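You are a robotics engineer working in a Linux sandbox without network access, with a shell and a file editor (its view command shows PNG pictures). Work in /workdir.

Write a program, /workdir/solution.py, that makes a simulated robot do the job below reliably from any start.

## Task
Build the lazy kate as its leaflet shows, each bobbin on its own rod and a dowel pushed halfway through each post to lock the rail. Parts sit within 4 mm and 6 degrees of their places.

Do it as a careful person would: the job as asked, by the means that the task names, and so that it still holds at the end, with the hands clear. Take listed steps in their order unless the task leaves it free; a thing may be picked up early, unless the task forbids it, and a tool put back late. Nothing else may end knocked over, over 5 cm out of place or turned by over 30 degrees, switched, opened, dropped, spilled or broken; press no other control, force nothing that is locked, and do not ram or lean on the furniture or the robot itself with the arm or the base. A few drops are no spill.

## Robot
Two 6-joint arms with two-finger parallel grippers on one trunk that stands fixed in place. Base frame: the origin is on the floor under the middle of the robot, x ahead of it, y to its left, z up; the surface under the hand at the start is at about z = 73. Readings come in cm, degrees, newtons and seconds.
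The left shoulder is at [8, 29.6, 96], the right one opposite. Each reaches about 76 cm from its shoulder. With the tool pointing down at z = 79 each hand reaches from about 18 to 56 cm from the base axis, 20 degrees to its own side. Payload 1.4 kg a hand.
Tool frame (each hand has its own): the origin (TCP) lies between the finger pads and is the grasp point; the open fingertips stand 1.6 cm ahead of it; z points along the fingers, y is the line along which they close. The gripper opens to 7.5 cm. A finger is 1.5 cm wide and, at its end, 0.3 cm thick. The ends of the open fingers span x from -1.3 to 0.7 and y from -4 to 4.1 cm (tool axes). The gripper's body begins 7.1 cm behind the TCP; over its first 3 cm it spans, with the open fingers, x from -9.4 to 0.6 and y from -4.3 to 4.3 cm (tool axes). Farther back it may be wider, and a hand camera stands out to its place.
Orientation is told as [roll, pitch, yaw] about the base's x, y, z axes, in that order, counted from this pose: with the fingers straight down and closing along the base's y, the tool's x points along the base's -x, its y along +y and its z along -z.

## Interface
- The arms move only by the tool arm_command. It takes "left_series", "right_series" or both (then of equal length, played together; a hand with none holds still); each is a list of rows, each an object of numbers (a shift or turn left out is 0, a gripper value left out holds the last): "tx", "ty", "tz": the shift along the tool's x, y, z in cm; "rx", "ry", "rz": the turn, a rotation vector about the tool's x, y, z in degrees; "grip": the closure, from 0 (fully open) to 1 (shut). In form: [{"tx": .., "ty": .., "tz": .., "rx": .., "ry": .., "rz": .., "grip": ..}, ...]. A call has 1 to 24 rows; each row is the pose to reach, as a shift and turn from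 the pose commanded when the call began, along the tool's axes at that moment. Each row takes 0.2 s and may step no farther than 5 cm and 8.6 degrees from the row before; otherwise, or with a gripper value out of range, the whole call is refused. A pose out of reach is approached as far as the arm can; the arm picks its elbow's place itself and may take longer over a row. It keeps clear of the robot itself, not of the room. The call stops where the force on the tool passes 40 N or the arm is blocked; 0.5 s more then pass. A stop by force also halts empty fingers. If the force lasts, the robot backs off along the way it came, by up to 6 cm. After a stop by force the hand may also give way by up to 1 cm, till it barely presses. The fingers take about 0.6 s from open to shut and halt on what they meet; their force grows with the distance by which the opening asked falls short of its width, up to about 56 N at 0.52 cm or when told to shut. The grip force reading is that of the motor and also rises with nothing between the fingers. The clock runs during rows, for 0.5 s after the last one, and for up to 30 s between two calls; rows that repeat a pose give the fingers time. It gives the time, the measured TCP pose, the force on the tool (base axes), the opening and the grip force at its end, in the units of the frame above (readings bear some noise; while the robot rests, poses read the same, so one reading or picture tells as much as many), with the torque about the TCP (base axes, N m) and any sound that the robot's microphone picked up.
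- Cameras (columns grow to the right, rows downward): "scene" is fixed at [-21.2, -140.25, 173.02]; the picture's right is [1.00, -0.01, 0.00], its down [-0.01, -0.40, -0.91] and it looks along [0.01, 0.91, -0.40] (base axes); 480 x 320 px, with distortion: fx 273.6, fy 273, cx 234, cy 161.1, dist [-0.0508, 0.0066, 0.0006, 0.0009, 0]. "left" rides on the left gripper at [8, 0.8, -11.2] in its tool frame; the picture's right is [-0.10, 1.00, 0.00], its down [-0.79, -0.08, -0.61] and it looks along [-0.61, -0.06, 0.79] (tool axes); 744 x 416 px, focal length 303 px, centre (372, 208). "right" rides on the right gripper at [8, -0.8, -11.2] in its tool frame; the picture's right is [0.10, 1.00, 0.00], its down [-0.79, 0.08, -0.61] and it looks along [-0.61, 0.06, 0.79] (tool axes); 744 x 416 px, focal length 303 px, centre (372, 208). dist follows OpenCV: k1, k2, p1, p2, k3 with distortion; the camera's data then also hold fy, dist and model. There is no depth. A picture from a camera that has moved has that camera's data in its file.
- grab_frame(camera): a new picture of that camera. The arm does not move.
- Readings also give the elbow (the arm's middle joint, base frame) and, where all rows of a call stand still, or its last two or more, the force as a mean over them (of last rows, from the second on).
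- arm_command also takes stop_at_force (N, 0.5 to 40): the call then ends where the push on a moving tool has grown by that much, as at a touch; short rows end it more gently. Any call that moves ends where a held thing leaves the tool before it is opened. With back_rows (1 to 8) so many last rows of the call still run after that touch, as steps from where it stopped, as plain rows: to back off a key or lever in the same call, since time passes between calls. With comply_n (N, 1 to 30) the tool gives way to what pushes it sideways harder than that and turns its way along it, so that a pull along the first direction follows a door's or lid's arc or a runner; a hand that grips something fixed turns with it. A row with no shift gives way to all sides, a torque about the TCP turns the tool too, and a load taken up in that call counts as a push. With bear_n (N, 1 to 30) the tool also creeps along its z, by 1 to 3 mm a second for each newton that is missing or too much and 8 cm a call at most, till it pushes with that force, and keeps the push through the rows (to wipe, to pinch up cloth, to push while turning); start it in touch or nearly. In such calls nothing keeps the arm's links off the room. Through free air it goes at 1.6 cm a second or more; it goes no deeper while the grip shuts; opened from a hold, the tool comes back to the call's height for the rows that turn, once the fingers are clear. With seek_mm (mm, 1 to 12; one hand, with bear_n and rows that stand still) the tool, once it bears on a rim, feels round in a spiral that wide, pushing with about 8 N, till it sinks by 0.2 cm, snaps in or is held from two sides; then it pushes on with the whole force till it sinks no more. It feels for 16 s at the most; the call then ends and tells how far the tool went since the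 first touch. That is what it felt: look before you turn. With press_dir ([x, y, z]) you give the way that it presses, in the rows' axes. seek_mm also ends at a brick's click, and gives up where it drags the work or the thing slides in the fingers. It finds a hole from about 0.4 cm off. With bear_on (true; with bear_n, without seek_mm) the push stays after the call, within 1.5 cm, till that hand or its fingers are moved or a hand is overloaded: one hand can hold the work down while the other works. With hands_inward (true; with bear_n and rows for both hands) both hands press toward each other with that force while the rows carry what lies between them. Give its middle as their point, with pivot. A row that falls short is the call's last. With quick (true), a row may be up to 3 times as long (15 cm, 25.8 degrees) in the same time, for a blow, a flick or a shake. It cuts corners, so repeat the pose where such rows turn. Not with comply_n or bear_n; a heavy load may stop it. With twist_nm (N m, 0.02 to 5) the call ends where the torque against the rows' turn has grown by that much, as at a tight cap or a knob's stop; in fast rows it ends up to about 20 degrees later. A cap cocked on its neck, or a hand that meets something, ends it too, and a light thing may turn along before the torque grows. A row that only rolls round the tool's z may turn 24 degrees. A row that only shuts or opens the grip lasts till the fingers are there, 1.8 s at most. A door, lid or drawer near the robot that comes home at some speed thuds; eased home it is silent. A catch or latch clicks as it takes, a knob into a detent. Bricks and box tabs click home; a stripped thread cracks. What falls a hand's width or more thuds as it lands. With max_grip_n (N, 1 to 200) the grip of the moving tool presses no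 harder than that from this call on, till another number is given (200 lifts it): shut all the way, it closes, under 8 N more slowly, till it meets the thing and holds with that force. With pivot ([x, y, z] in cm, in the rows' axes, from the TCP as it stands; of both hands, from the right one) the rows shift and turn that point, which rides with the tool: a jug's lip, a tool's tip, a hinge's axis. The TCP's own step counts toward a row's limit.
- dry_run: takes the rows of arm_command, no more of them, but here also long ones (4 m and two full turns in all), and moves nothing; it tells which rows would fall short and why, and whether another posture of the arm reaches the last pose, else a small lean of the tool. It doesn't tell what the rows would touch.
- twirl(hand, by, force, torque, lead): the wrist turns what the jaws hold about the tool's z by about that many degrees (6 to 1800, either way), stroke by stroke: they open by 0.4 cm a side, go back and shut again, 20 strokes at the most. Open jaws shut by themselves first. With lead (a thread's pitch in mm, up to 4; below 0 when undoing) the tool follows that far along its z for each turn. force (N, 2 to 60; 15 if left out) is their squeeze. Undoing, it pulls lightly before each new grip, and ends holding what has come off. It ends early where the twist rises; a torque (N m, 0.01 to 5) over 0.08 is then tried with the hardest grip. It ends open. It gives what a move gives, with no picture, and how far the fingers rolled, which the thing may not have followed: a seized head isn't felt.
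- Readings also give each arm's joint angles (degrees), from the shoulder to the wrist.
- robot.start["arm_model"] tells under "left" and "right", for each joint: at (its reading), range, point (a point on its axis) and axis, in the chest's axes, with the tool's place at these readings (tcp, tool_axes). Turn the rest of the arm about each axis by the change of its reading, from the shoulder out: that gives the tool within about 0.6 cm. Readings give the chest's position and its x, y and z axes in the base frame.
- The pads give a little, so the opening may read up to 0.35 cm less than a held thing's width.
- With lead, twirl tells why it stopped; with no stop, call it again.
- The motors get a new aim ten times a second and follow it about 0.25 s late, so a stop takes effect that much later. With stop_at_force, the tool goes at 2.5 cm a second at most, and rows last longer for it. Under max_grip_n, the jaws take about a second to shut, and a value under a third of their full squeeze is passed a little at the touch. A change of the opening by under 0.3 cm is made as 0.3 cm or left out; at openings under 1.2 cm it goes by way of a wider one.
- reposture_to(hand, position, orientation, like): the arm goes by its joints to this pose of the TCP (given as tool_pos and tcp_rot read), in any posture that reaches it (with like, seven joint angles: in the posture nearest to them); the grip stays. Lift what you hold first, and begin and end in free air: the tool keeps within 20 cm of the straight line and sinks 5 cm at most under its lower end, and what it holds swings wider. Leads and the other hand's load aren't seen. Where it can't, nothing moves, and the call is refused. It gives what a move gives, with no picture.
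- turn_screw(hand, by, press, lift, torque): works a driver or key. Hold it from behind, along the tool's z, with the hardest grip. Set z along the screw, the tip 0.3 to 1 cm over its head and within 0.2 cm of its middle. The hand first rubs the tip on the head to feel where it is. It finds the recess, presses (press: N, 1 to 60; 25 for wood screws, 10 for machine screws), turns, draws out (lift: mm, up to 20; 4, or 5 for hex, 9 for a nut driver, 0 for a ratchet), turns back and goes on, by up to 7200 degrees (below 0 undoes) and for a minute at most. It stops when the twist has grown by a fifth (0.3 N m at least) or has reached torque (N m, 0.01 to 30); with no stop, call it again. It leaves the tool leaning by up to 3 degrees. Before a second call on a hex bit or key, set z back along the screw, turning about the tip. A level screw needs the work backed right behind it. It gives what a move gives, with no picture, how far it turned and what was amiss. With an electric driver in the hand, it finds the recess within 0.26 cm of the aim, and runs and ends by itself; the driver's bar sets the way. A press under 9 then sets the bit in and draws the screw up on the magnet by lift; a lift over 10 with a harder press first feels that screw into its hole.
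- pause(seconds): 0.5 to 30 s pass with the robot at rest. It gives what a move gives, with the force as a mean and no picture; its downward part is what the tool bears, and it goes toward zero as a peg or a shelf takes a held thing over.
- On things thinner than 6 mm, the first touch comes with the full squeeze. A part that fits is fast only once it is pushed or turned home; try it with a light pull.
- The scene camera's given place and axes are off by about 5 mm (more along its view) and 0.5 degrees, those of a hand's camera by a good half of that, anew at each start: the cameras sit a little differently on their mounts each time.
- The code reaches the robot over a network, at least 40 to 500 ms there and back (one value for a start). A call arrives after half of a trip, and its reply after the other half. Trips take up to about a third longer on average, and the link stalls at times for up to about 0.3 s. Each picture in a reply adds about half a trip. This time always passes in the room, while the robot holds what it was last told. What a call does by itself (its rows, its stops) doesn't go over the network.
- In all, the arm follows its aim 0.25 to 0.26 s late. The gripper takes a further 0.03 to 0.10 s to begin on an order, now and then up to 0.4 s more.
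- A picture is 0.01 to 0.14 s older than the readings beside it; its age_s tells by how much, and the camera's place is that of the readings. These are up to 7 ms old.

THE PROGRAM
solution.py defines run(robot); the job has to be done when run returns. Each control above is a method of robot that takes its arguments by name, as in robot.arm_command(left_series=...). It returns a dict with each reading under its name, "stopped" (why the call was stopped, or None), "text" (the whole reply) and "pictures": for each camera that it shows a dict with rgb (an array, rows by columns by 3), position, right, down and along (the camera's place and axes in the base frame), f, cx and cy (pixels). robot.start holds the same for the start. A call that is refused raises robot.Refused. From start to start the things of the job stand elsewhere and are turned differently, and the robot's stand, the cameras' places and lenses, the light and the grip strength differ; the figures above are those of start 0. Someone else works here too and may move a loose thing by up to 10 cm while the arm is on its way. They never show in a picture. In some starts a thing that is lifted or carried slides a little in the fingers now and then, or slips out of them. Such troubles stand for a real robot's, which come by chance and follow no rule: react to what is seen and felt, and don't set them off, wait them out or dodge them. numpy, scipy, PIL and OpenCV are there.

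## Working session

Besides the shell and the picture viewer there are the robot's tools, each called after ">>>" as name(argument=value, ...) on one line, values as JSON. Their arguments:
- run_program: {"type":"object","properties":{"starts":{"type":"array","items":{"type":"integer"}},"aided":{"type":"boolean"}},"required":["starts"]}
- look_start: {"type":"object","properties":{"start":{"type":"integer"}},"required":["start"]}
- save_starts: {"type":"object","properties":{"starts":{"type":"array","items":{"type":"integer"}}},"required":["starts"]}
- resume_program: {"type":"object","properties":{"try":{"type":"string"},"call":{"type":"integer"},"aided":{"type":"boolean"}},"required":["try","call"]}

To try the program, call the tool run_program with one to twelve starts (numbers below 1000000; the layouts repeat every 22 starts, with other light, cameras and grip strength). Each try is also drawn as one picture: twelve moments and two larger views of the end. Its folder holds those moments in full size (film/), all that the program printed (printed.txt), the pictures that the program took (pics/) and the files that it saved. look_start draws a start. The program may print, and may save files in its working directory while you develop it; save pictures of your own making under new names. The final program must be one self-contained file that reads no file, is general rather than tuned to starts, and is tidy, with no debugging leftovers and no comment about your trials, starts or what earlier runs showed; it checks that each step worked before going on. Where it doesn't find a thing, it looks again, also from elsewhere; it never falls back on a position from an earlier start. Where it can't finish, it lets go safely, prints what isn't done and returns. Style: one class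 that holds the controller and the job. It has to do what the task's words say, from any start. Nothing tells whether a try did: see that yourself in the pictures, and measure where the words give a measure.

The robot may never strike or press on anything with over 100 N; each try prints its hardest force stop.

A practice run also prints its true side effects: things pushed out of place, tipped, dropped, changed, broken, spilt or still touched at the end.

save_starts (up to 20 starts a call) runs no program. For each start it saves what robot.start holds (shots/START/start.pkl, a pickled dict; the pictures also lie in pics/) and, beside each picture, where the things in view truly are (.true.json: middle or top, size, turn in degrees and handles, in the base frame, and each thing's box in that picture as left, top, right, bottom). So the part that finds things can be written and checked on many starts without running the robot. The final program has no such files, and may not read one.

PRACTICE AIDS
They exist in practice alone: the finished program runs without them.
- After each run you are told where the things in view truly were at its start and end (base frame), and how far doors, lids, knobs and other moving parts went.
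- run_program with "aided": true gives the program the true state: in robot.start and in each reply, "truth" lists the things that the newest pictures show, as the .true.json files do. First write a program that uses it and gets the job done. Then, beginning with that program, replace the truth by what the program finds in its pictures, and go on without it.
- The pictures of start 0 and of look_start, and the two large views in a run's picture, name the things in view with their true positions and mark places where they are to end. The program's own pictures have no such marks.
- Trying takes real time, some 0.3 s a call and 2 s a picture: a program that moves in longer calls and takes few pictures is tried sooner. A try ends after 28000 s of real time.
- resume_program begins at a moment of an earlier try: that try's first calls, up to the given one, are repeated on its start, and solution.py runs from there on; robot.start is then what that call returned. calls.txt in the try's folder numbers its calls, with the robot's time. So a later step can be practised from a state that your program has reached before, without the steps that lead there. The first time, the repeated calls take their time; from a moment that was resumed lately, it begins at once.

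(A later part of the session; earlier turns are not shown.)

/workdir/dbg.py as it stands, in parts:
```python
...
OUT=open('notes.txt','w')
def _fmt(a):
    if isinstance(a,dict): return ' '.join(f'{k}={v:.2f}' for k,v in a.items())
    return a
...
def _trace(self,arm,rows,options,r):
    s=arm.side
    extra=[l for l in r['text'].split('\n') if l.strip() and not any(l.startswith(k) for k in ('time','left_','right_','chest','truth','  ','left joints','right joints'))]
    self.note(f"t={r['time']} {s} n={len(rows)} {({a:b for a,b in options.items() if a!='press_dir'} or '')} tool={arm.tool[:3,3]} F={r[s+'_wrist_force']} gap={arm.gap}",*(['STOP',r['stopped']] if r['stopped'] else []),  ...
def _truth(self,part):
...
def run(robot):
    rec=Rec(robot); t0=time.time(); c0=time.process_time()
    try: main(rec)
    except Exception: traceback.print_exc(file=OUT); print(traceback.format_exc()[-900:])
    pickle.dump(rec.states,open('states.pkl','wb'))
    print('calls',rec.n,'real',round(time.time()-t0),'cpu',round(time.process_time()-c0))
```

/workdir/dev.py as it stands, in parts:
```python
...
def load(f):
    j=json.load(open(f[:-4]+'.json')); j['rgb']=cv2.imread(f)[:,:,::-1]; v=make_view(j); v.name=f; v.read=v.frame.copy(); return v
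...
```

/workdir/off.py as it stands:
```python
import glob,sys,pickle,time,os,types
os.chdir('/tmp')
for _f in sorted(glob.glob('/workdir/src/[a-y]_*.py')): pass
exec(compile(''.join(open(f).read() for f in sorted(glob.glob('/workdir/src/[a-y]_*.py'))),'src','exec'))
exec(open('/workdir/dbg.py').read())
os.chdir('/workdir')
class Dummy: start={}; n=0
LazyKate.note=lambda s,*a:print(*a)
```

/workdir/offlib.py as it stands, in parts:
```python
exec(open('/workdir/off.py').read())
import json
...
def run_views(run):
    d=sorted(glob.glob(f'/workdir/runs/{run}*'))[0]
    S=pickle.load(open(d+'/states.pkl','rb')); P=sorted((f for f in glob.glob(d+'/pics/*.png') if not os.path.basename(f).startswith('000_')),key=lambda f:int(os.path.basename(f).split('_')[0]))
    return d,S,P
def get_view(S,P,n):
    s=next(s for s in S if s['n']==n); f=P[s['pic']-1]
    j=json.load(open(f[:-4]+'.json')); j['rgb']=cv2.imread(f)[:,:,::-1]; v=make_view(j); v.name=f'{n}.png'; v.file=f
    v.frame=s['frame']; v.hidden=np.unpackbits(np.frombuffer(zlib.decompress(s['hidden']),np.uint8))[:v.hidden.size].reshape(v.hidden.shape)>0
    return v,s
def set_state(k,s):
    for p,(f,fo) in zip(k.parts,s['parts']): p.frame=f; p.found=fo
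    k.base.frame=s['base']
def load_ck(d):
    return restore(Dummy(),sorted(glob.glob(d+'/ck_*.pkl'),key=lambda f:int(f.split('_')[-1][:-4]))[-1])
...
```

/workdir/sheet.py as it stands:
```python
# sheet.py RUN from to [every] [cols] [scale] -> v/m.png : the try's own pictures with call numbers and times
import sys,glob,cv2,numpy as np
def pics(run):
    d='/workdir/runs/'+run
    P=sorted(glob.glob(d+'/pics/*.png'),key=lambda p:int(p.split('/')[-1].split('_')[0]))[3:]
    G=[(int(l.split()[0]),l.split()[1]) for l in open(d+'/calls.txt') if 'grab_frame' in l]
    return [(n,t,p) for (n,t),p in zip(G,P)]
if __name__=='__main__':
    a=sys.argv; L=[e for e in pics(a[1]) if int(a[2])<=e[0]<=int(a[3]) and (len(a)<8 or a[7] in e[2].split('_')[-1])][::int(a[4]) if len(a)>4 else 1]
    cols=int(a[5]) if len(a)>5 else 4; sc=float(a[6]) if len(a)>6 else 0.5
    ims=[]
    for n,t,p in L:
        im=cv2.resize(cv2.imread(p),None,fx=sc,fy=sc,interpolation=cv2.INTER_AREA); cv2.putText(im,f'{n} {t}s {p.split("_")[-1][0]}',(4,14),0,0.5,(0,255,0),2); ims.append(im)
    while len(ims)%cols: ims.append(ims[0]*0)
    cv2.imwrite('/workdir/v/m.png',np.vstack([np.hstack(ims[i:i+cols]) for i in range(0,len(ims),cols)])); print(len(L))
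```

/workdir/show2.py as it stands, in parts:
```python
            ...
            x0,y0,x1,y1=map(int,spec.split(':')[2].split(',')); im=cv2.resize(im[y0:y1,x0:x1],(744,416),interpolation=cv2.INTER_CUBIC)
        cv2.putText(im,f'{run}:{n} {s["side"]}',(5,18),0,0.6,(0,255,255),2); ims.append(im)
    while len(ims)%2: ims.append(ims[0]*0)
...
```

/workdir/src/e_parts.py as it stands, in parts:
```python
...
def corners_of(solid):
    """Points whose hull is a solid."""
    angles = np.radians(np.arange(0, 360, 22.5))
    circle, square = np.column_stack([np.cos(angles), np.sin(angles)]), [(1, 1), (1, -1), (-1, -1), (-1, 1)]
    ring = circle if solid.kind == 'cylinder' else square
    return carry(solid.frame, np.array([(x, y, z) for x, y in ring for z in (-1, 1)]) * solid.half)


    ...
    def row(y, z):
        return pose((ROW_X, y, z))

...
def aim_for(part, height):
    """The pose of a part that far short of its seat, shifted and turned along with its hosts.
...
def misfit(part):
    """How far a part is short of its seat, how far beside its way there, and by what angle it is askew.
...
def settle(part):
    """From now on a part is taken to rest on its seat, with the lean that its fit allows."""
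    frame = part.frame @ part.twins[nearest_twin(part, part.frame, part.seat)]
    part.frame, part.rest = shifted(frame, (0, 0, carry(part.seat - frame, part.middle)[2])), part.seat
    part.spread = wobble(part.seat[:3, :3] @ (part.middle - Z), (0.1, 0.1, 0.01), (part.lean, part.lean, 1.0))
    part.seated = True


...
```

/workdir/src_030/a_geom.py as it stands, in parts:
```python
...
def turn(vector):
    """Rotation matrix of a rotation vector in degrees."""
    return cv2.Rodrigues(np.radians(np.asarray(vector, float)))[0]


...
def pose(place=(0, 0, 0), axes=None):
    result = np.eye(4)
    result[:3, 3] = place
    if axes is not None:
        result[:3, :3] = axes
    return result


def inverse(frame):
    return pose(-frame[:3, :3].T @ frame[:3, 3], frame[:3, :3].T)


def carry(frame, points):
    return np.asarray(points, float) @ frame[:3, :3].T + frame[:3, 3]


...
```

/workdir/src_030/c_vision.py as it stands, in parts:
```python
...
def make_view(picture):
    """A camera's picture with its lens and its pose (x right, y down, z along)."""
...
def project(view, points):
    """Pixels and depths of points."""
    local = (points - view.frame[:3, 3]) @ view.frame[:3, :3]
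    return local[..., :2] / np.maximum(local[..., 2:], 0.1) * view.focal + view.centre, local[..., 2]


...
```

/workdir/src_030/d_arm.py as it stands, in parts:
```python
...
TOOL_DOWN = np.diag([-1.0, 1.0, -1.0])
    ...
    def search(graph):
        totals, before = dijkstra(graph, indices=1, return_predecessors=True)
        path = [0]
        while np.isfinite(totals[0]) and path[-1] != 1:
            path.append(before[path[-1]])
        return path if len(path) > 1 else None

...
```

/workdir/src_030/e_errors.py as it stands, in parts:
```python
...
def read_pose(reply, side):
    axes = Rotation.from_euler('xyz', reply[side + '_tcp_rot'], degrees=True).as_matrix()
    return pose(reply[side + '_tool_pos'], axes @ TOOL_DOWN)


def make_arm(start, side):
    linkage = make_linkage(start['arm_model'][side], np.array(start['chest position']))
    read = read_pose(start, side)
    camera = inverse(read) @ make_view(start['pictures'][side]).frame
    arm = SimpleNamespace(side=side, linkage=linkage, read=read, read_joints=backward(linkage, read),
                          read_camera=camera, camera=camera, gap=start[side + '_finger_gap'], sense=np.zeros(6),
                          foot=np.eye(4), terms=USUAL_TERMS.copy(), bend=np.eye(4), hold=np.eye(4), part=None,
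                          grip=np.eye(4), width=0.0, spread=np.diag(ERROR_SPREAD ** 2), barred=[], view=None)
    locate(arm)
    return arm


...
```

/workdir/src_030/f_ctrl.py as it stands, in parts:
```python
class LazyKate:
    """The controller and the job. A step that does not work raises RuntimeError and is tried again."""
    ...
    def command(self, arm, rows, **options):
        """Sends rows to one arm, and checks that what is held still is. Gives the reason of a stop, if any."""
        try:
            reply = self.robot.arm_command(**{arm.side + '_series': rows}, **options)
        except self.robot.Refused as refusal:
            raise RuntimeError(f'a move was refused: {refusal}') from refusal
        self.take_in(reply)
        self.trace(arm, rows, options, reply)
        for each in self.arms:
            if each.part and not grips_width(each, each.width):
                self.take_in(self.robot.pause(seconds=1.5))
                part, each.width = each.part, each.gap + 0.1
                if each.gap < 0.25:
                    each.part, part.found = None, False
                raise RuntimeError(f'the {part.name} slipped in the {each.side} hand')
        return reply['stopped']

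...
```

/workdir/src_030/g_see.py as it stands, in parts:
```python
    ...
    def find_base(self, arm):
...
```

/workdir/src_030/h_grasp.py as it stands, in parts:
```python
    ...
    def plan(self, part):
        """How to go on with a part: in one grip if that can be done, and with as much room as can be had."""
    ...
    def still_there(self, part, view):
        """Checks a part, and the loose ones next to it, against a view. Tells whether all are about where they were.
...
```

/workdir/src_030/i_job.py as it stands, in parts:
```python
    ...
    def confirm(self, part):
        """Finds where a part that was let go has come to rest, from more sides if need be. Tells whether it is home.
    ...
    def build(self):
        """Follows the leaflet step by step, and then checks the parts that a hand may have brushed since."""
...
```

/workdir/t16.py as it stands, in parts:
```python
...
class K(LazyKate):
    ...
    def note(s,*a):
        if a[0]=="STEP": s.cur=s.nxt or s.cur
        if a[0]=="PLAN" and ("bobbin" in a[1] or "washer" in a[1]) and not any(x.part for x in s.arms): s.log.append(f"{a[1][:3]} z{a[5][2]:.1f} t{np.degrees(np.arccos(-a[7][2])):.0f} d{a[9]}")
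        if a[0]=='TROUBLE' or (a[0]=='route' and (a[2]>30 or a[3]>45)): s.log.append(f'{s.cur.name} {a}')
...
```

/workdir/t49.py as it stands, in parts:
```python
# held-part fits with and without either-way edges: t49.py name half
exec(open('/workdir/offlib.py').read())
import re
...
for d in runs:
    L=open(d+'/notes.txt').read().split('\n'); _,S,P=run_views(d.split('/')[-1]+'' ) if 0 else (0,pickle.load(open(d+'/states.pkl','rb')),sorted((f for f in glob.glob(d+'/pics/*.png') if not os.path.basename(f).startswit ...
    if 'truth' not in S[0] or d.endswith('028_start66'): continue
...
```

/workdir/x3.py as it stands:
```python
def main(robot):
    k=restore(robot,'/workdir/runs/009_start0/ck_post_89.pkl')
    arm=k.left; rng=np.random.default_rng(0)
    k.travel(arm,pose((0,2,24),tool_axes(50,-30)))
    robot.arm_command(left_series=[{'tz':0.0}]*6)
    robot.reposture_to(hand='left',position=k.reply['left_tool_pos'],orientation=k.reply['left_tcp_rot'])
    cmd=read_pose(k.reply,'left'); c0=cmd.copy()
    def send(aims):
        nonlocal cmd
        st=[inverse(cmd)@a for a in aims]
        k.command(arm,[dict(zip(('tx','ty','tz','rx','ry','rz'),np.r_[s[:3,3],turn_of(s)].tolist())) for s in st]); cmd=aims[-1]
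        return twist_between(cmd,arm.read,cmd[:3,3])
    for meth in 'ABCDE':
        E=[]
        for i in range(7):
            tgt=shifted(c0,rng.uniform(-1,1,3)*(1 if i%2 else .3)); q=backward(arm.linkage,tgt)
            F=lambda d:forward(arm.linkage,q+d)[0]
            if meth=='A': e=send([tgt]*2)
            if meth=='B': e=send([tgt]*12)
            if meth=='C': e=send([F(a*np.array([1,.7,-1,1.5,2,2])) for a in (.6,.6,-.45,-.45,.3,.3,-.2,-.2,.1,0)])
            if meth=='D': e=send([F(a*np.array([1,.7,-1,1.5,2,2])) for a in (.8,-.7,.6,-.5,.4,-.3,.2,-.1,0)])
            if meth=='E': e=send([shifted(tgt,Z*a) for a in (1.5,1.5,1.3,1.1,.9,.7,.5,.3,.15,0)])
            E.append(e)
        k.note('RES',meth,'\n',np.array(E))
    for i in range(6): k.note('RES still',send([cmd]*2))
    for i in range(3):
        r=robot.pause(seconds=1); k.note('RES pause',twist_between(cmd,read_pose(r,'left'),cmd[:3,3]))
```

>>> save_starts(starts=[95,100,104])

```text
shots/95: start.pkl, pics/000_scene.true.json, pics/000_right.true.json, pics/000_left.true.json
shots/100: start.pkl, pics/000_scene.true.json, pics/000_right.true.json, pics/000_left.true.json
shots/104: start.pkl, pics/000_scene.true.json, pics/000_right.true.json, pics/000_left.true.json
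```

```bash
cd /workdir && cat > rep.py <<'EOF'
# approximate offline replay of a try from its pictures:  python rep.py RUN LASTCALL  -> /tmp/rep_RUN/notes.txt, states, checkpoints
exec(open('/workdir/offlib.py').read())
class Done(BaseException): pass
class Replay:
    Refused=ValueError
    def __init__(s,run,last):
        s.d='/workdir/runs/'+run; s.start=pickle.load(open(f'/workdir/shots/{run.split("start")[1]}/start.pkl','rb'))
        P=sorted(glob.glob(s.d+'/pics/*.png'),key=lambda p:int(p.split('/')[-1].split('_')[0]))[3:]
        s.calls=[None]+[l.split()[3] for l in open(s.d+'/calls.txt')]; s.times=[0]+[l.split()[1] for l in open(s.d+'/calls.txt')]
        s.M=dict(zip([n for n,c in enumerate(s.calls) if c=='grab_frame'],P)); s.idx={n:i+1 for i,n in enumerate(s.M)}
        s.n=0; s.last=last; s.truth=None; s.states=[]; s.pics=0; s.t=0; s.width=0; s.gaps={'left':7.5,'right':7.5}
    def pic(s,n):
        f=s.M[n]; j=json.load(open(f[:-4]+'.json')); j['rgb']=cv2.imread(f)[:,:,::-1]; return j
    def reply(s,reads):
        r={'stopped':None,'text':'','time':s.times[s.n]}
        for a in s.k.arms:
            T=reads.get(a.side,a.read); r[a.side+'_tool_pos']=T[:3,3]; r[a.side+'_tcp_rot']=Rotation.from_matrix(T[:3,:3]@TOOL_DOWN.T).as_euler('xyz',degrees=True)
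            r[a.side+'_finger_gap']=s.gaps[a.side]; r[a.side+'_wrist_force']=0
        return r
    def arm_command(s,**kw):
        side='left' if 'left_series' in kw else 'right'; arm=getattr(s.k,side); row=kw[side+'_series'][-1]
        if s.calls[s.n+1]=='arm_command': s.n+=1
        else: s.k.note('DESYNC extra move')
        if s.n>s.last: raise Done
        T=arm.read@pose([row.get(a,0) for a in ('tx','ty','tz')],turn([row.get(a,0) for a in ('rx','ry','rz')]))
        if 'grip' in row: s.gaps[side]=s.width-0.13 if row['grip']==1 else (1-row['grip'])*7.5
        for m in (s.n+1,s.n+2):
            if s.calls[m]!='grab_frame': break
            if side in s.M[m].split('/')[-1]:
                U=make_view(s.pic(m)).frame@inverse(arm.read_camera); off=np.linalg.norm((U-T)[:3,3])
                if off>1.5: s.k.note('DESYNC pose off by %.1f'%off)
                T=U; break
        if s.calls[s.n+1]=='pause': s.gaps[side]=s.slip_gap
        return s.reply({side:T})
    slip_gap=0.0
    def pause(s,seconds): s.n+=s.calls[s.n+1]=='pause'; return s.reply({})
    def grab_frame(s,camera):
        while s.calls[s.n+1]!='grab_frame': s.n+=1; s.k.note('DESYNC skipped move')
        s.n+=1
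        if s.n>s.last: raise Done
        if camera not in s.M[s.n].split('/')[-1]: s.k.note('DESYNC wrong camera'); raise Done
        s.pics=s.idx[s.n]; s.t=s.times[s.n]
        return {'pictures':{camera:s.pic(s.n)}}
_take=LazyKate.take
def _take2(self,part,plan): self.robot.width=plan.width; return _take(self,part,plan)
LazyKate.take=_take2
def replay(run,last):
    global OUT
    out=f'/workdir/runs/{run}'; os.chdir(out); OUT=open('notes.txt','w'); LazyKate.note=_note
    r=Replay(run,last); k=r.k=LazyKate(r); k.leave=lambda:None
    _s=LazyKate.save
    def sv(self,part):
        del self.leave; x=_s(self,part); self.leave=lambda:None; return x
    LazyKate.save=sv
    try: k.build()
    except Done: pass
    pickle.dump(r.states,open('states.pkl','wb')); os.chdir('/workdir'); return k
if __name__=='__main__': replay(sys.argv[1],int(sys.argv[2]))
EOF
(python rep.py 032_start104 130 > /tmp/r104.log 2>&1 &) ; python rep.py 032_start100 192 > /tmp/r100.log 2>&1; sleep 5; cat /tmp/r104.log /tmp/r100.log; grep -c DESYNC runs/032_start104/notes.txt runs/032_start100/notes.txt;  W=150 ./lg 032_start104 DESYNC | head -30
```

```text
runs/032_start104/notes.txt:5
runs/032_start100/notes.txt:17
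[3] DESYNC skipped move
[6] STEP post ck_6.pkl t=8.6 cpu=1
[18] PLAN post left 8.5 grip [ 0.   0.  10.5] toolz [ 0.87  0.   -0.5 ] drop 0.0 stop None
[24] miss [-0.    0.01  0.  ]
[27] PLAN post left 4.3 grip [ 0.03 -0.04 10.49] toolz [ 0.86 -0.   -0.51] drop 0.0 stop None
[31] OFF height=5.98 aside=0.28 angle=2.09 rise=0.00  | host  doubt [0.02 0.06 0.  ]
[34] OFF height=3.71 aside=0.16 angle=0.91 rise=0.00  | host  doubt [0.02 0.06 0.  ]
[37] OFF height=2.46 aside=0.18 angle=0.44 rise=0.00  | host  doubt [0.02 0.06 0.  ]
[37] ERR [ 0.05 -0.17  0.  ]
[40] OFF height=2.30 aside=0.08 angle=0.40 rise=0.00  | host  doubt [0.02 0.06 0.  ]
[40] ERR [ 0.07  0.02 -0.  ]
[43] OFF height=1.79 aside=0.10 angle=0.42 rise=0.00  | host  doubt [0.02 0.06 0.  ]
[46] OFF height=1.83 aside=0.20 angle=1.62 rise=0.00  | host  doubt [0.02 0.06 0.  ]
[47] DESYNC pose off by 2.4
[49] OFF height=3.09 aside=0.89 angle=5.73 rise=0.00  | host  doubt [0.02 0.06 0.  ]
[52] OFF height=3.77 aside=0.13 angle=1.07 rise=0.00  | host  doubt [0.02 0.06 0.  ]
[55] OFF height=2.45 aside=0.14 angle=0.67 rise=0.00  | host  doubt [0.02 0.06 0.  ]
[55] ERR [ 0.13 -0.02  0.  ]
[58] OFF height=2.46 aside=0.05 angle=0.43 rise=0.00  | host  doubt [0.02 0.06 0.  ]
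[58] ERR [-0.05  0.02  0.  ]
[62] OFF height=1.89 aside=0.02 angle=0.77 rise=0.00  | host  doubt [0.02 0.06 0.  ]
[65] OFF height=1.67 aside=0.14 angle=2.85 rise=0.00  | host  doubt [0.02 0.06 0.  ]
[66] DESYNC pose off by 2.6
[68] OFF height=2.92 aside=0.96 angle=5.31 rise=0.00  | host  doubt [0.02 0.06 0.  ]
[71] OFF height=3.88 aside=0.15 angle=0.80 rise=0.00  | host  doubt [0.02 0.06 0.  ]
[74] OFF height=2.52 aside=0.06 angle=0.60 rise=0.00  | host  doubt [0.02 0.06 0.  ]
[74] ERR [-0.05 -0.04  0.  ]
[78] OFF height=1.69 aside=0.08 angle=0.83 rise=0.00  | host  doubt [0.02 0.06 0.  ]
[81] OFF height=1.68 aside=0.15 angle=2.34 rise=0.00  | host  doubt [0.02 0.06 0.  ]
[82] TROUBLE the post does not go in
```

```bash
cd /workdir && awk -F'[][]' '$2>=27 && $2<=46' runs/032_start104/notes.txt | grep -v "route\|PLAN" | cut -c1-140 | head -70; cat > ov.py <<'EOF'
# ov.py RUN n[:x0,y0,x1,y1] ... -> v/m.png: pictures with the estimate drawn (state just after that picture's own anchor; parts from the next state)
exec(open('/workdir/offlib.py').read())
run=sys.argv[1]; d,S,P=run_views(run); k=load_ck(d); ims=[]
for spec in sys.argv[2:]:
    n=int(spec.split(':')[0]); v,s=get_view(S,P,n); set_state(k,s); im=cv2.imread(v.file); sc=1; x0=y0=0
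    if ':' in spec:
        x0,y0,x1,y1=map(int,spec.split(':')[1].split(',')); sc=744/(x1-x0); im=cv2.resize(im[y0:y1,x0:x1],None,fx=sc,fy=sc,interpolation=cv2.INTER_CUBIC); im=cv2.copyMakeBorder(im[:416,:744],0,max(0,416-im.shape[0]),0,max(0,744-im.shape[1]),0)
    for b in [k.board,k.base]+[p for p in k.parts if p.found]:
        for so in b.solids:
            c=carry(b.frame,corners_of(so)); px,dep=project(v,c)
            if (dep<1).any(): continue
            h=cv2.convexHull((((px-(x0,y0)+.5)*sc-.5)*8).astype(np.int32)); cv2.polylines(im,[h],True,(0,255,0) if b in (k.board,k.base) else (255,0,255),1,cv2.LINE_AA,3)
    cv2.putText(im,f'{n} {s["side"]}',(5,18),0,0.6,(0,255,255),2); ims.append(im)
while len(ims)%2: ims.append(ims[0]*0)
cv2.imwrite('/workdir/v/m.png',np.vstack([np.hstack(ims[i:i+2]) for i in range(0,len(ims),2)]))
EOF
sed -i 's/b in (k.board,k.base)/(b is k.board or b is k.base)/' ov.py; python ov.py 032_start104 42 43 40:290,60,490,172 43:290,60,490,172
```

```text
[27] anchor left 1.0 69 [ 0.08  0.07  0.03 -0.12  0.    0.19]
[27] held own post True 0.91 117 [-0.05  0.05  0.01  0.21  0.14 -0.65]
[28] t=57.5 left n=18  tool=[  1.23 -12.84  17.03] F=0 gap=2.67 
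[29] t=59.9 right n=8  tool=[ -8.87 -30.9   14.5 ] F=0 gap=7.5 
[30] anchor left 0.95 42 [-0.01 -0.02  0.09 -0.04 -0.14 -0.27]
[31] anchor right 0.84 215 [ 0.05  0.37 -0.04 -0.   -0.04  0.2 ]
[31] held own post True 0.93 107 [ 0.01 -0.05  0.21  0.04 -0.47  0.26]
[31] held witness post True 0.9 63 [ 0.17 -0.07 -0.09 -0.13  0.08 -4.01]
[31] sight base True 0.92 118 [ 0.01 -0.03  0.    0.05 -0.04 -0.04]
[31] OFF height=5.98 aside=0.28 angle=2.09 rise=0.00  | host  doubt [0.02 0.06 0.  ]
[32] t=65.1 left n=9 {'stop_at_force': 15} tool=[  1.18 -12.74  14.6 ] F=0 gap=2.67 
[33] anchor left 0.96 48 [ 0.17  0.07  0.03 -0.11 -0.02 -0.02]
[34] anchor right 0.85 206 [ 0.01  0.12 -0.06 -0.01 -0.09 -0.  ]
[34] held own post True 0.93 108 [ 0.06  0.04  0.07 -0.03  0.27 -0.16]
[34] held witness post True 0.93 57 [ 0.02 -0.03 -0.05 -0.11 -0.02 -2.86]
[34] sight base True 0.93 107 [ 0.02 -0.04  0.    0.05 -0.02 -0.04]
[34] OFF height=3.71 aside=0.16 angle=0.91 rise=0.00  | host  doubt [0.02 0.06 0.  ]
[35] t=69.7 left n=9 {'stop_at_force': 15} tool=[  1.36 -12.82  13.37] F=0 gap=2.67 
[36] anchor left 0.96 49 [ 0.12  0.09 -0.01 -0.1   0.02 -0.09]
[37] anchor right 0.87 193 [ 0.01  0.06 -0.04 -0.   -0.07 -0.  ]
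[37] held own post True 0.93 107 [ 0.02  0.03  0.04 -0.03  0.27  0.04]
[37] held witness post True 0.91 54 [-0.02 -0.02 -0.05 -0.07 -0.03 -2.28]
[37] sight base True 0.94 104 [ 0.01 -0.04  0.01  0.04 -0.02 -0.  ]
[37] OFF height=2.46 aside=0.18 angle=0.44 rise=0.00  | host  doubt [0.02 0.06 0.  ]
[37] ERR [ 0.05 -0.17  0.  ]
[38] t=74.3 left n=9 {'stop_at_force': 15} tool=[  1.13 -12.84  13.17] F=0 gap=2.67 
[39] anchor left 0.94 49 [ 0.17  0.12  0.05 -0.02  0.04  0.06]
[40] anchor right 0.85 189 [ 0.    0.   -0.06 -0.01 -0.07 -0.02]
[40] held own post True 0.94 108 [0.04 0.04 0.06 0.01 0.14 0.17]
[40] held witness post True 0.96 55 [ 0.01 -0.01 -0.01 -0.07 -0.02 -2.05]
[40] sight base True 0.94 100 [ 0.   -0.04  0.01  0.04 -0.02  0.02]
[40] OFF height=2.30 aside=0.08 angle=0.40 rise=0.00  | host  doubt [0.02 0.06 0.  ]
[40] ERR [ 0.07  0.02 -0.  ]
[41] t=79.8 left n=14 {'stop_at_force': 12} tool=[  1.49 -12.76  12.53] F=0 gap=2.67 
[42] anchor left 0.98 49 [-0.02 -0.04  0.13 -0.01 -0.14 -0.43]
[43] anchor right 0.82 191 [-0.03  0.02 -0.04 -0.01 -0.08 -0.03]
[43] held own post True 0.94 106 [-0.16 -0.06  0.03  0.05  2.36  0.58]
[43] held witness post True 0.98 54 [-0.1   0.01 -0.02 -0.04  0.44 -2.14]
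[43] sight base True 0.92 98 [ 0.   -0.05  0.01  0.04 -0.02  0.04]
[43] OFF height=1.79 aside=0.10 angle=0.42 rise=0.00  | host  doubt [0.02 0.06 0.  ]
[44] t=98.7 left n=6 {'bear_n': 9, 'seek_mm': 4} tool=[  1.18 -13.13  12.3 ] F=0 gap=2.67 
[45] anchor left 0.98 46 [ 0.18  0.02  0.15 -0.01 -0.56  0.5 ]
[46] anchor right 0.8 190 [-0.02  0.02 -0.02 -0.01 -0.05 -0.05]
[46] held own post True 0.95 101 [-0.11  0.1   0.22 -0.22  3.72 -0.18]
[46] held witness post True 0.96 55 [ 0.06  0.01  0.09 -0.11  1.57 -2.29]
[46] sight base True 0.9 96 [ 0.01 -0.06  0.    0.04 -0.03  0.01]
[46] OFF height=1.83 aside=0.20 angle=1.62 rise=0.00  | host  doubt [0.02 0.06 0.  ]
```

View /workdir/v/m.png

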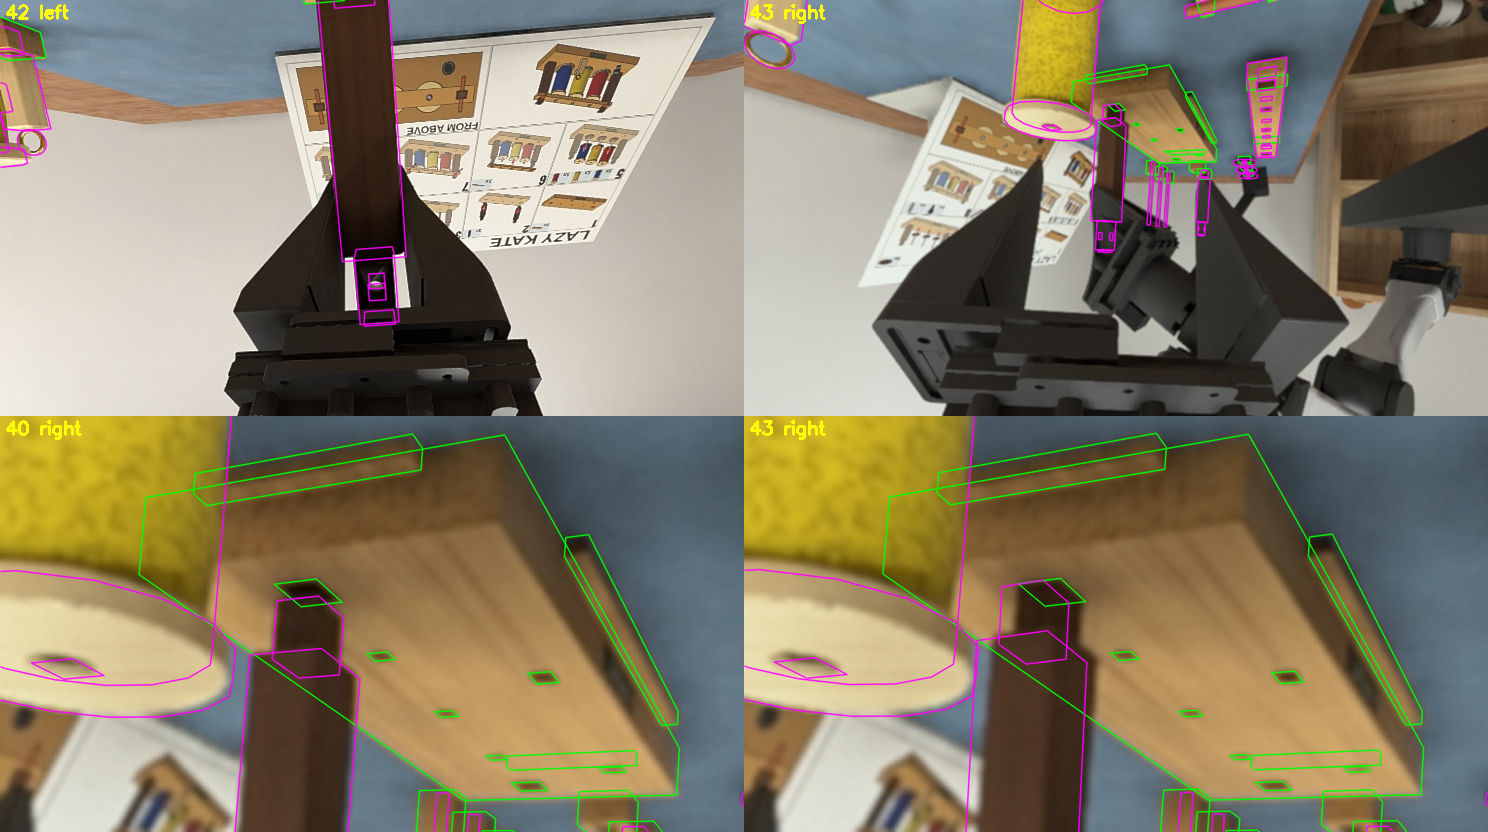

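```bash
cd /workdir && awk -F'[][]' '$2>=155 && $2<=192' runs/032_start100/notes.txt | grep -v "route\|sight base" | cut -c1-125 | head -70; grep DESYNC runs/032_start100/notes.txt | cut -c1-40 | tr '\n' ';'
```

```text
[155] anchor left 0.94 112 [-0.03 -0.02 -0.02  0.03  0.05  0.12]
[155] held own rod True 0.98 56 [-0.14 -0.03  0.07 -0.38  0.73  0.01]
[155] PLAN rod left 4.6 grip [0.04 0.01 7.  ] toolz [ 0.73  0.2  -0.65] drop 0.0 stop None
[156] t=283.8 left n=20  tool=[ 1.26  6.94 14.89] F=0 gap=0.67 
[157] t=285.6 right n=5  tool=[ -8.65 -10.88  14.86] F=0 gap=7.5 
[158] anchor left 0.99 122 [ 0.11 -0.02  0.03  0.02  0.02  0.06]
[159] anchor right 0.97 239 [-0.01 -0.    0.05 -0.05 -0.    0.02]
[159] held own rod True 0.95 58 [-0.02  0.   -0.04  0.01 -0.78 -0.  ]
[159] held witness rod True 0.84 37 [-0.07  0.   -0.02 -0.04 -0.47 -0.  ]
[159] OFF height=7.47 aside=0.09 angle=0.25 rise=0.00  | host  doubt [0.01 0.03 0.  ]
[160] t=290.7 left n=9 {'stop_at_force': 15} tool=[ 1.31  6.99 11.49] F=0 gap=0.67 
[161] anchor left 0.98 181 [ 0.02 -0.   -0.01  0.03  0.16  0.1 ]
[162] anchor right 0.97 232 [-0.01  0.01  0.03 -0.03  0.03 -0.02]
[162] held own rod True 0.78 58 [-0.02  0.   -0.    0.01  0.   -0.  ]
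[162] held witness rod True 0.78 37 [-0.02  0.   -0.01 -0.02 -0.23 -0.  ]
[162] OFF height=3.94 aside=0.05 angle=0.18 rise=0.00  | host  doubt [-0.01 -0.    0.  ]
[163] t=294.9 left n=9 {'stop_at_force': 15} tool=[1.22 7.   9.92] F=0 gap=0.67 
[164] anchor left 0.97 196 [ 0.05 -0.01  0.04  0.    0.09  0.02]
[165] anchor right 0.97 226 [-0.   -0.01  0.01 -0.03  0.02 -0.02]
[165] held own rod True 0.62 58 [-0.   -0.01 -0.    0.08 -0.12  0.02]
[165] held witness rod True 0.68 37 [ 0.01 -0.    0.01  0.03  0.38 -0.  ]
[165] OFF height=2.43 aside=0.07 angle=0.30 rise=0.00  | host  doubt [-0.01 -0.    0.  ]
[165] ERR [ 0.03  0.06 -0.  ]
[166] t=300.2 left n=14 {'stop_at_force': 12} tool=[2.17 6.86 9.13] F=0 gap=0.67 
[167] anchor left 0.93 181 [ 0.01 -0.05  0.07  0.11 -0.11  0.06]
[168] anchor right 0.93 218 [-0.01 -0.01  0.02 -0.    0.   -0.01]
[168] held own rod True 0.67 58 [-0.13 -0.04  0.01 -0.03  1.72  0.07]
[168] held witness rod True 0.4 35 [-0.12  0.01 -0.01  0.18  2.19 -0.11]
[168] OFF height=1.69 aside=0.73 angle=1.13 rise=0.00  | host  doubt [-0.01 -0.    0.  ]
[169] t=305.2 left n=6 {'bear_n': 9, 'seek_mm': 4} tool=[2.12 6.92 8.39] F=0 gap=0.67 
[170] anchor left 0.95 180 [-0.05  0.02 -0.04  0.01  0.17  0.05]
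[171] anchor right 0.94 214 [ 0.01  0.    0.   -0.01  0.03 -0.05]
[171] held own rod True 0.68 44 [-0.08  0.03  0.01 -0.11  1.42 -0.17]
[171] held witness rod True 0.38 29 [-0.01  0.    0.    0.02  0.24 -0.  ]
[171] OFF height=0.79 aside=0.55 angle=3.21 rise=0.00  | host  doubt [-0.01 -0.    0.  ]
[172] t=308.8 left n=6 {'stop_at_force': 12} tool=[2.19 6.99 8.26] F=0 gap=0.67 
[173] anchor left 0.94 179 [ 0.   -0.05  0.02  0.02  0.07 -0.12]
[174] anchor right 0.94 212 [ 0.    0.   -0.   -0.02  0.01 -0.05]
[174] SLID [-0.48 -0.02 -0.13 -0.3   9.72  0.34] 23 29
[174] held own rod True 0.59 44 [-0.07  0.    0.01  0.02 -0.03 -0.01]
[174] held witness rod True 0.68 28 [ 0.05 -0.   -0.01 -0.    0.3   0.  ]
[174] OFF height=1.25 aside=0.96 angle=7.65 rise=0.00  | host  doubt [-0.01 -0.    0.  ]
[175] t=312.4 left n=6 {'bear_n': 12} tool=[2.47 7.01 8.05] F=0 gap=0.67 
[176] anchor left 0.95 173 [-0.   -0.09  0.09  0.04 -0.2  -0.04]
[177] anchor right 0.94 214 [-0.03 -0.   -0.    0.   -0.   -0.05]
[177] held own rod True 0.62 42 [-0.09 -0.02  0.02 -0.24  0.62  0.06]
[177] held witness rod True 0.67 30 [-0.03  0.    0.06  0.24  3.04 -0.09]
[177] OFF height=1.19 aside=1.21 angle=8.83 rise=0.00  | host  doubt [-0.01 -0.01  0.  ]
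[178] DESYNC pose off by 6.2
[178] t=318.6 left n=17 {'stop_at_force': 20} tool=[2.33 7.1  8.26] F=0 gap=0.67 
[178] TROUBLE the rod hangs on its way in
[178] AGAIN rod 
[178] PLAN rod left 3.6 grip [0.24 0.1  6.49] toolz [ 0.9   0.02 -0.44] drop 0.0 stop None
[178] DESYNC extra move
[178] DESYNC pose off by 1.7
[178] t=318.6 left n=7 {'stop_at_force': 12} tool=[2.33 7.1  8.26] F=0 gap=0.67 
[179] anchor left 0.91 118 [-0.08 -0.   -0.03  0.1   0.15 -0.16]
[180] anchor right 0.95 219 [-0.04  0.   -0.03 -0.02  0.02 -0.06]
[180] SLID [-0.11  0.04 -0.16  0.34  5.16  0.04] 29 41
[180] held own rod True 0.83 42 [ 0.09 -0.   -0.01 -0.05 -0.01  0.02]
[180] held witness rod True 0.64 36 [-0.03  0.    0.    0.01  0.18 -0.01]
[180] OFF height=1.39 aside=0.81 angle=5.66 rise=0.00  | host  doubt [-0.01 -0.    0.  ]
[181] t=322.3 left n=6 {'bear_n': 12} tool=[3.41 7.24 8.  ] F=0 gap=0.67 
[182] anchor left 0.32 66 [ 0.07 -0.03  0.15 -0.02 -0.4   0.09]
[183] anchor right 0.54 214 [-0.01 -0.   -0.07  0.07  0.1  -0.07]
[183] SLID [-0.42  0.01 -0.11 -0.37 15.96  0.14] 13 45
[183] held own rod True 0.76 42 [-0.07 -0.   -0.    0.11  0.53 -0.06]
[183] held witness rod True 0.56 63 [ 0.05  0.01  0.06 -0.01 -0.18  0.02]
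[183] OFF height=1.68 aside=2.24 angle=15.65 rise=0.00  | host  doubt [-0.01 -0.    0.  ]
[184] t=329.0 left n=17 {'stop_at_force': 20} tool=[ 1.65  6.98 13.76] F=0 gap=0.67 
[3] DESYNC skipped move;[64] DESYNC skipped move;[94] DESYNC skipped move;[154] DESYNC skipped move;[178] DESYNC pose off by 6.2;[178] DESYNC extra move;[178] DESYNC pose off by 1.7;[186] DESYNC skipped move;[187] DESYNC skipped move;[188] DESYNC skipped move;[189] DESYNC skipped move;[190] DESYNC skipped move;[192] DESYNC extra move;[192] DESYNC extra move;[192] DESYNC extra move;[192] DESYNC extra move;[192] DESYNC extra move;
```

```bash
cd /workdir && timeout 550 python rep.py 032_start95 700 2>&1 | tail -3; grep -E "STEP|TROUBLE|DESYNC (w|p)" runs/032_start95/notes.txt | cut -c1-70 | tail -22; tail -2 runs/032_start95/notes.txt | cut -c1-150
```

```text
Stopped because the right arm did not arrive: None. Not fitted: rod, washer, washer, washer, yellow bobbin, blue bobbin, red bobbin, rail, dowel, dowel, peg, guide
[153] DESYNC pose off by 33.4
[153] TROUBLE the left arm did not arrive: None
[153] DESYNC pose off by 16.8
[153] TROUBLE the right arm did not arrive: None
[153] DESYNC pose off by 16.8
[153] TROUBLE the right arm did not arrive: None
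[153] DESYNC pose off by 16.8
[153] TROUBLE the right arm did not arrive: None
[153] DESYNC pose off by 16.8
[153] TROUBLE the right arm did not arrive: None
[153] DESYNC pose off by 16.8
[153] TROUBLE the right arm did not arrive: None
[153] DESYNC pose off by 33.4
[153] TROUBLE the left arm did not arrive: None
[153] DESYNC pose off by 16.8
[153] TROUBLE the right arm did not arrive: None
[153] DESYNC pose off by 16.8
[153] TROUBLE the right arm did not arrive: None
[153] DESYNC pose off by 16.8
[153] TROUBLE the right arm did not arrive: None
[153] DESYNC pose off by 16.8
[153] TROUBLE the right arm did not arrive: None
[153] t=234.1 right n=18  tool=[ -5.73 -13.63  15.18] F=0 gap=7.5 
[153] TROUBLE the right arm did not arrive: None
```

```bash
cd /workdir && grep -E "^(5[2-9][0-9]) " runs/032_start95/calls.txt | awk '{printf "%s%s ",$1,$4}' | sed 's/arm_command/A/g;s/grab_frame/G/g'; python sheet.py 032_start95 556 610 1 6 0.33
```

```text
520A 521G 522G 523A 524A 525G 526G 527A 528G 529G 530G 531A 532A 533G 534A 535A 536G 537A 538G 539A 540A 541A 542G 543A 544A 545A 546G 547G 548A 549G 550G 551A 552G 553G 554A 555G 556G 557A 558A 559G 560G 561A 562G 563G 564A 565G 566G 567A 568A 569G 570G 571A 572G 573A 574G 575A 576A 577A 578G 579A 580G 581A 582G 583A 584G 585A 586A 587G 588A 589G 590A 591G 592A 593G 594A 595G 596G 597G 598A 599G 29
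```

View /workdir/v/m.png

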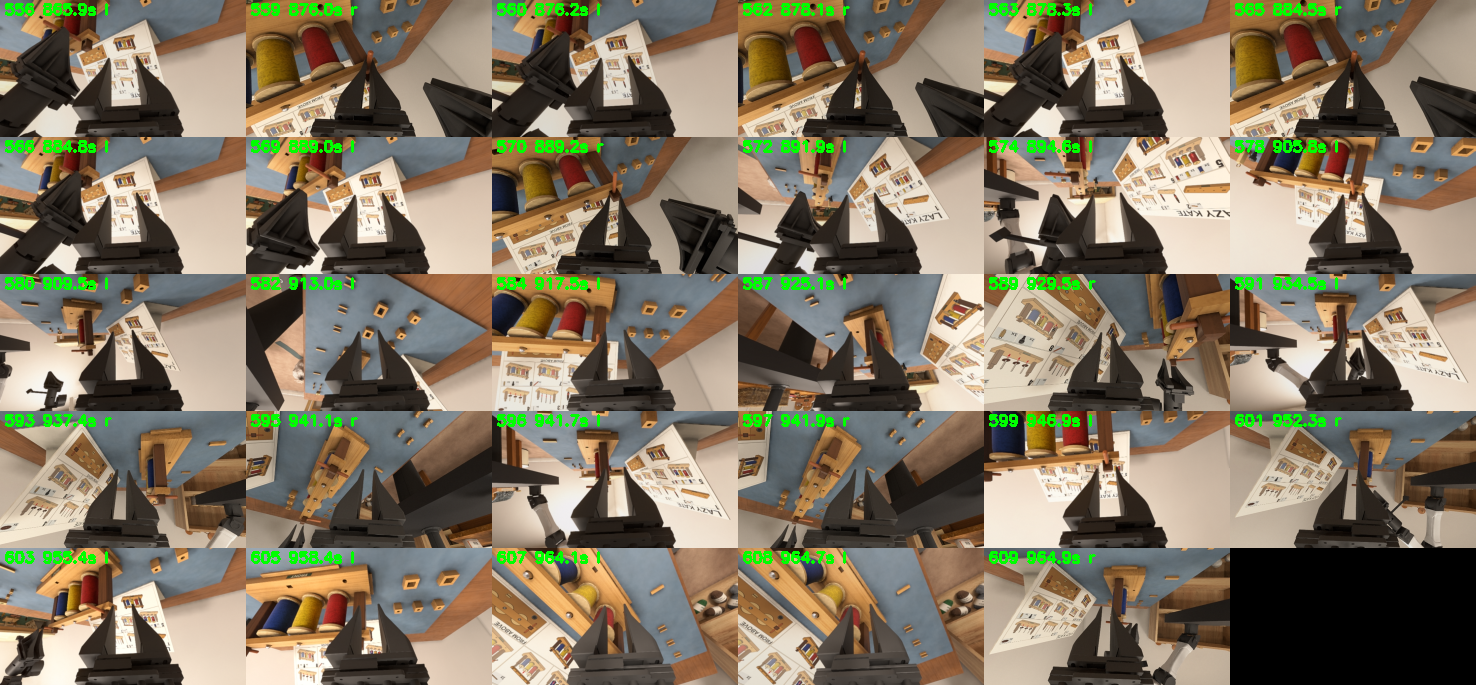

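```bash
cd /workdir && cat > t52.py <<'EOF'
# offline look at the second dowel of 032_start95
exec(open('/workdir/rep.py').read().split("if __name__")[0])
r=Replay('032_start95',900); k=r.k=LazyKate(r); VERB=[0]
LazyKate.note=lambda s,*a: VERB[0] and print(f'[{r.n}]',*map(_fmt,a))
G=sorted(r.M)
def arm_of(n): return k.left if 'left' in r.M[n].split('/')[-1] else k.right
def look(n): r.n=n-1; return k.look(arm_of(n))
for n in G[:2]: r.n=n-1; k.find_base(arm_of(n))
k.unknown=[]
for p in k.parts[:13]: p.found=True; p.frame=p.rest=p.seat; p.loose=False; settle(p)
k.parts[14].frame=k.parts[14].rest=pose((10.3,-32.5,0)); k.parts[14].found=True
d=k.parts[13]; d.frame=d.rest=aim_for(d,2.2); d.attempts=1
k.left.gap=3.1; k.right.gap=1.9
for n in [n for n in G if 440<n<567]: look(n)
def view_of(*a,**kw):
    n=next(m for m in G if m>r.n); return look(n)
k.view_of=view_of
if __name__=='__main__':
    VERB[0]=1
    r.n=568; k.confirm(d); print(r.n, carry(d.frame,d.middle))
    v=look(578); print('still',k.still_there(d,v),[p.name for p in k.missing]); d.attempts=2
    k.search(); print(r.n,carry(d.frame,d.middle),vars(misfit(d)))
EOF
python t52.py 2>&1 | grep -v anchor | cut -c1-150 | head -50
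```

```text
[570] seated dowel [(0.73, 67, 2.17), (0.71, 68, 2.15), (0.75, 69, 2.19)]
[570] sight post True 0.81 199 [-0.03 -0.07  0.01  0.08 -0.11  0.67]
[570] CONFIRM dowel True height=2.14 aside=0.32 angle=2.30 rise=0.00  axial 0.03
570 [-0.97 12.77 15.  ]
[578] sight dowel True 0.61 31 [ 0.02 -0.12  0.03  0.04 -0.25 -1.44]
still True []
578 [-0.94 12.66 15.03] {'height': 2.1210670967146816, 'aside': 0.29612098748200355, 'angle': 2.3765642423377873, 'rise': 0.0}
```

```bash
cd /workdir && cat > t53.py <<'EOF'
exec(open('/workdir/t52.py').read().rsplit("if __name__",1)[0])
VERB[0]=1
r.n=568; k.confirm(d); look(572); look(574); look(578); d.found=False; d.attempts=2
for i in range(4):
    k.search(); print('FOUND',r.n,carry(d.frame,d.middle),d.frame[:3,2],_fmt(vars(misfit(d))))
    try: p=k.plan(d); print('PLAN',p.arm.side,p.score,p.stop is None); d.found=False
    except RuntimeError as e: print(e)
EOF
python t53.py 2>&1 | grep -v "anchor" | cut -c1-150 | head -60; grep -n -B1 -A8 "^BARS" src/c_vision.py
```

```text
[570] seated dowel [(0.73, 67, 2.17), (0.71, 68, 2.15), (0.75, 69, 2.19)]
[570] sight post True 0.81 199 [-0.03 -0.07  0.01  0.08 -0.11  0.67]
[570] CONFIRM dowel True height=2.14 aside=0.32 angle=2.30 rise=0.00  axial 0.03
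[580] seated dowel [(0.62, 32, 2.19), (0.46, 13, -0.04), (0.66, 32, 2.19)]
FOUND 580 [-0.99 12.76 15.05] [-1.   -0.02 -0.03] height=2.17 aside=0.27 angle=2.12 rise=0.00
PLAN left 8.554201753356473 True
[582] seated dowel [(0.0, 0, 2.19), (0.0, 0, 0.02), (0.0, 0, -2.37)]
[582] detect dowel  0.0 0 -0.0 False -0.82 [-0.99 12.76 15.05] [0. 0. 0.]
[582] detect dowel  0.0 28 -16.8 True 6.0 [33.06 18.78  0.35] [ 0. -0.  0.]
[582] detect dowel  0.04 28 -15.9 True 6.0 [33.06 19.08  0.34] [-0.03  0.05  1.33]
[582] detect dowel  0.44 25 -4.1 True 2.5 [ 1.9  17.2   2.74] [-0.02 -0.06 -2.78]
[582] detect dowel  0.55 22 -1.6 True 2.08 [ 1.82 16.56  2.77] [0.01 0.24 4.53]
[582] detect dowel  0.0 0 -0.0 True 0.7 [ 2.93 14.45  0.35] [0. 0. 0.]
[582] detect dowel  0.0 0 -0.0 True 0.6 [ 2.93 14.45  0.35] [0. 0. 0.]
[582] detect dowel tilted 0.0 0 -2.0 False 6.0 [30.81 18.36  4.59] [-13.44  10.16 -16.24]
[582] detect dowel tilted 0.0 0 -2.0 False 6.0 [30.97 18.59  4.61] [-18.25   2.86 -16.2 ]
[582] detect dowel tilted 0.44 25 -9.5 True 2.23 [ 2.12 16.42  1.17] [1.05 4.68 1.23]
[584] seated dowel [(1.0, 9, 2.25), (0.0, 0, 0.02), (1.0, 9, 2.14)]
[584] detect dowel  0.88 8 2.2 True -0.75 [-1.06 12.7  15.05] [ 0.  -0.  -0.8]
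[584] detect dowel  0.67 36 2.4 True 4.25 [-6.17  7.52  2.75] [ 0.   -0.   -0.11]
[584] detect dowel  0.0 6 -3.6 True 3.93 [-5.4   6.94  0.95] [0. 0. 0.]
[584] detect dowel  0.0 0 -2.0 False 2.11 [-3.1   7.12  0.96] [ 0.55 -1.19 -9.41]
[584] detect dowel  0.67 36 2.2 True 4.25 [-6.17  7.54  2.75] [ 0.12  0.   -6.04]
[584] detect dowel  0.0 0 -0.0 True 6.0 [ 17.11 -23.92   0.35] [0. 0. 0.]
[584] detect dowel  0.0 0 -0.0 True 6.0 [ 17.11 -23.92   0.35] [0. 0. 0.]
[584] detect dowel  0.93 27 8.5 True 1.97 [-0.28 15.97  0.94] [ 0.    0.2  -0.19]
[584] detect dowel tilted 0.67 36 -4.6 True 4.04 [-5.92  7.39  2.25] [ 0.03 -0.   -0.07]
[584] detect dowel tilted 0.22 27 -16.0 True 4.71 [-6.07 10.09  1.61] [-13.69  49.98 -21.75]
[584] detect dowel tilted 0.09 58 -39.9 False 2.96 [-4.85  7.77  3.36] [ 14.32   1.64 -15.03]
[587] pin dowel False 26 12 [(0.86, 28), (0.5, 46)] [-0.21 16.07  0.26] [-1. -0.  0.]
[587] detect dowel  0.49 51 -6.5 True 2.53 [ 0.17 16.65  1.03] [ 0.    0.58 -0.06]
[587] detect dowel  0.0 0 -0.0 True 0.9 [ 0.07 14.78  0.35] [0. 0. 0.]
[587] detect dowel  0.0 0 -0.0 True 0.9 [ 0.48 14.86  0.35] [0. 0. 0.]
[587] detect dowel  0.78 23 3.4 True 2.96 [6.04 6.11 0.31] [-0.5   0.   -0.07]
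[587] detect dowel  0.78 23 3.6 True 2.93 [6.04 6.15 0.34] [-0.4  -0.   -6.03]
[587] detect dowel  0.0 0 -0.0 True 6.0 [-1.09 27.59  0.35] [0. 0. 0.]
[587] detect dowel  0.0 0 -0.0 True 6.0 [-1.37 27.59  0.35] [0. 0. 0.]
[587] detect dowel  0.0 0 -0.0 True 6.0 [ -8.59 -22.34   0.35] [0. 0. 0.]
[587] detect dowel tilted 0.42 53 -19.2 True 1.75 [ 0.47 16.15  1.89] [ 0.3  -2.89 -3.32]
[587] detect dowel tilted 0.37 51 -20.7 True 1.59 [ 0.74 15.82  1.47] [0.   0.1  0.12]
[587] detect dowel tilted 0.68 25 -3.5 True 2.78 [6.02 5.42 0.74] [-10.52  -0.02  -0.52]
[589] pin dowel True 22 21 [(0.74, 23), (0.8, 20)] [6.05 6.2  0.35] [ 0. -1. -0.]
FOUND 589 [6.05 6.2  0.35] [ 0. -1. -0.] height=-4.87 aside=16.34 angle=89.91 rise=0.00
no hand can get at the dowel
[591] detect dowel  0.0 0 -0.0 False 2.93 [6.05 6.2  0.35] [0. 0. 0.]
[591] detect dowel  0.44 55 -9.1 True 5.72 [-0.62 20.21  2.63] [0.   0.1  0.01]
[591] detect dowel  0.44 55 -9.1 True 5.72 [-0.62 20.21  2.63] [0.   0.1  0.01]
[591] detect dowel  0.44 55 -9.4 True 5.79 [-0.63 20.24  2.65] [ 0.01 -0.28 -5.26]
[591] detect dowel  0.44 55 -9.4 True 5.79 [-0.63 20.24  2.65] [ 0.01 -0.28 -5.26]
[591] detect dowel  0.19 31 -12.7 True 6.0 [ 7.89 26.96  2.76] [-0.03 -0.06 -0.29]
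[591] detect dowel  0.48 33 -4.1 False 6.0 [ 7.67 25.79  2.79] [ -0.19  -0.11 -25.2 ]
[591] detect dowel  0.0 0 -4.7 False -0.49 [-0.52  2.97  2.66] [ -3.    -0.88 -16.92]
[591] detect dowel tilted 0.49 51 -14.7 True 3.37 [-0.31 17.65  1.17] [ -0.09 -10.24  18.15]
[591] detect dowel tilted 0.49 51 -14.7 True 3.37 [-0.31 17.65  1.17] [ -0.09 -10.24  18.15]
[591] detect dowel tilted 0.45 49 -16.3 True 3.1 [-0.26 17.04  0.6 ] [ 1.63 -5.24  4.3 ]
[593] detect dowel  0.73 15 1.4 True 2.93 [6.06 6.05 0.34] [0.4  0.   0.23]
[593] detect dowel  0.03 39 -22.4 True 6.0 [ 34.01 -18.83   0.35] [ 0.01  0.01 -0.93]
[593] detect dowel  0.1 40 -20.1 True 6.0 [ 34.2  -19.55   0.38] [-0.05 -0.08 -0.34]
[593] detect dowel  0.81 21 3.3 True 2.98 [ 6.07 -6.13  0.31] [ 0.71 -0.   -0.12]
[593] detect dowel  0.81 21 2.9 True 3.02 [ 6.07 -6.03  0.26] [ 0.98 -0.   -0.09]
12-PLAIN_BARS = SimpleNamespace(even=0.5, there=0.52, found=0.6, clear=0.7)
13:BARS = {'steel': SimpleNamespace(even=0.2, there=0.35, found=0.3, clear=0.45),
14-        'silver': SimpleNamespace(even=0.3, there=0.42, found=0.55, clear=0.62)}
15-
16-
17-def as_seen(solid, frame, eye):
18-    """A solid as it looks in a body's pose. Of a rod that lies, only the band that mirrors the ceiling stands out."""
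19-    if solid.colour != 'steel' or abs(frame[2, 2]) > 0.7:
20-        return solid
21-    distance = np.linalg.norm(carry(frame, solid.frame[:3, 3]) - eye)
```

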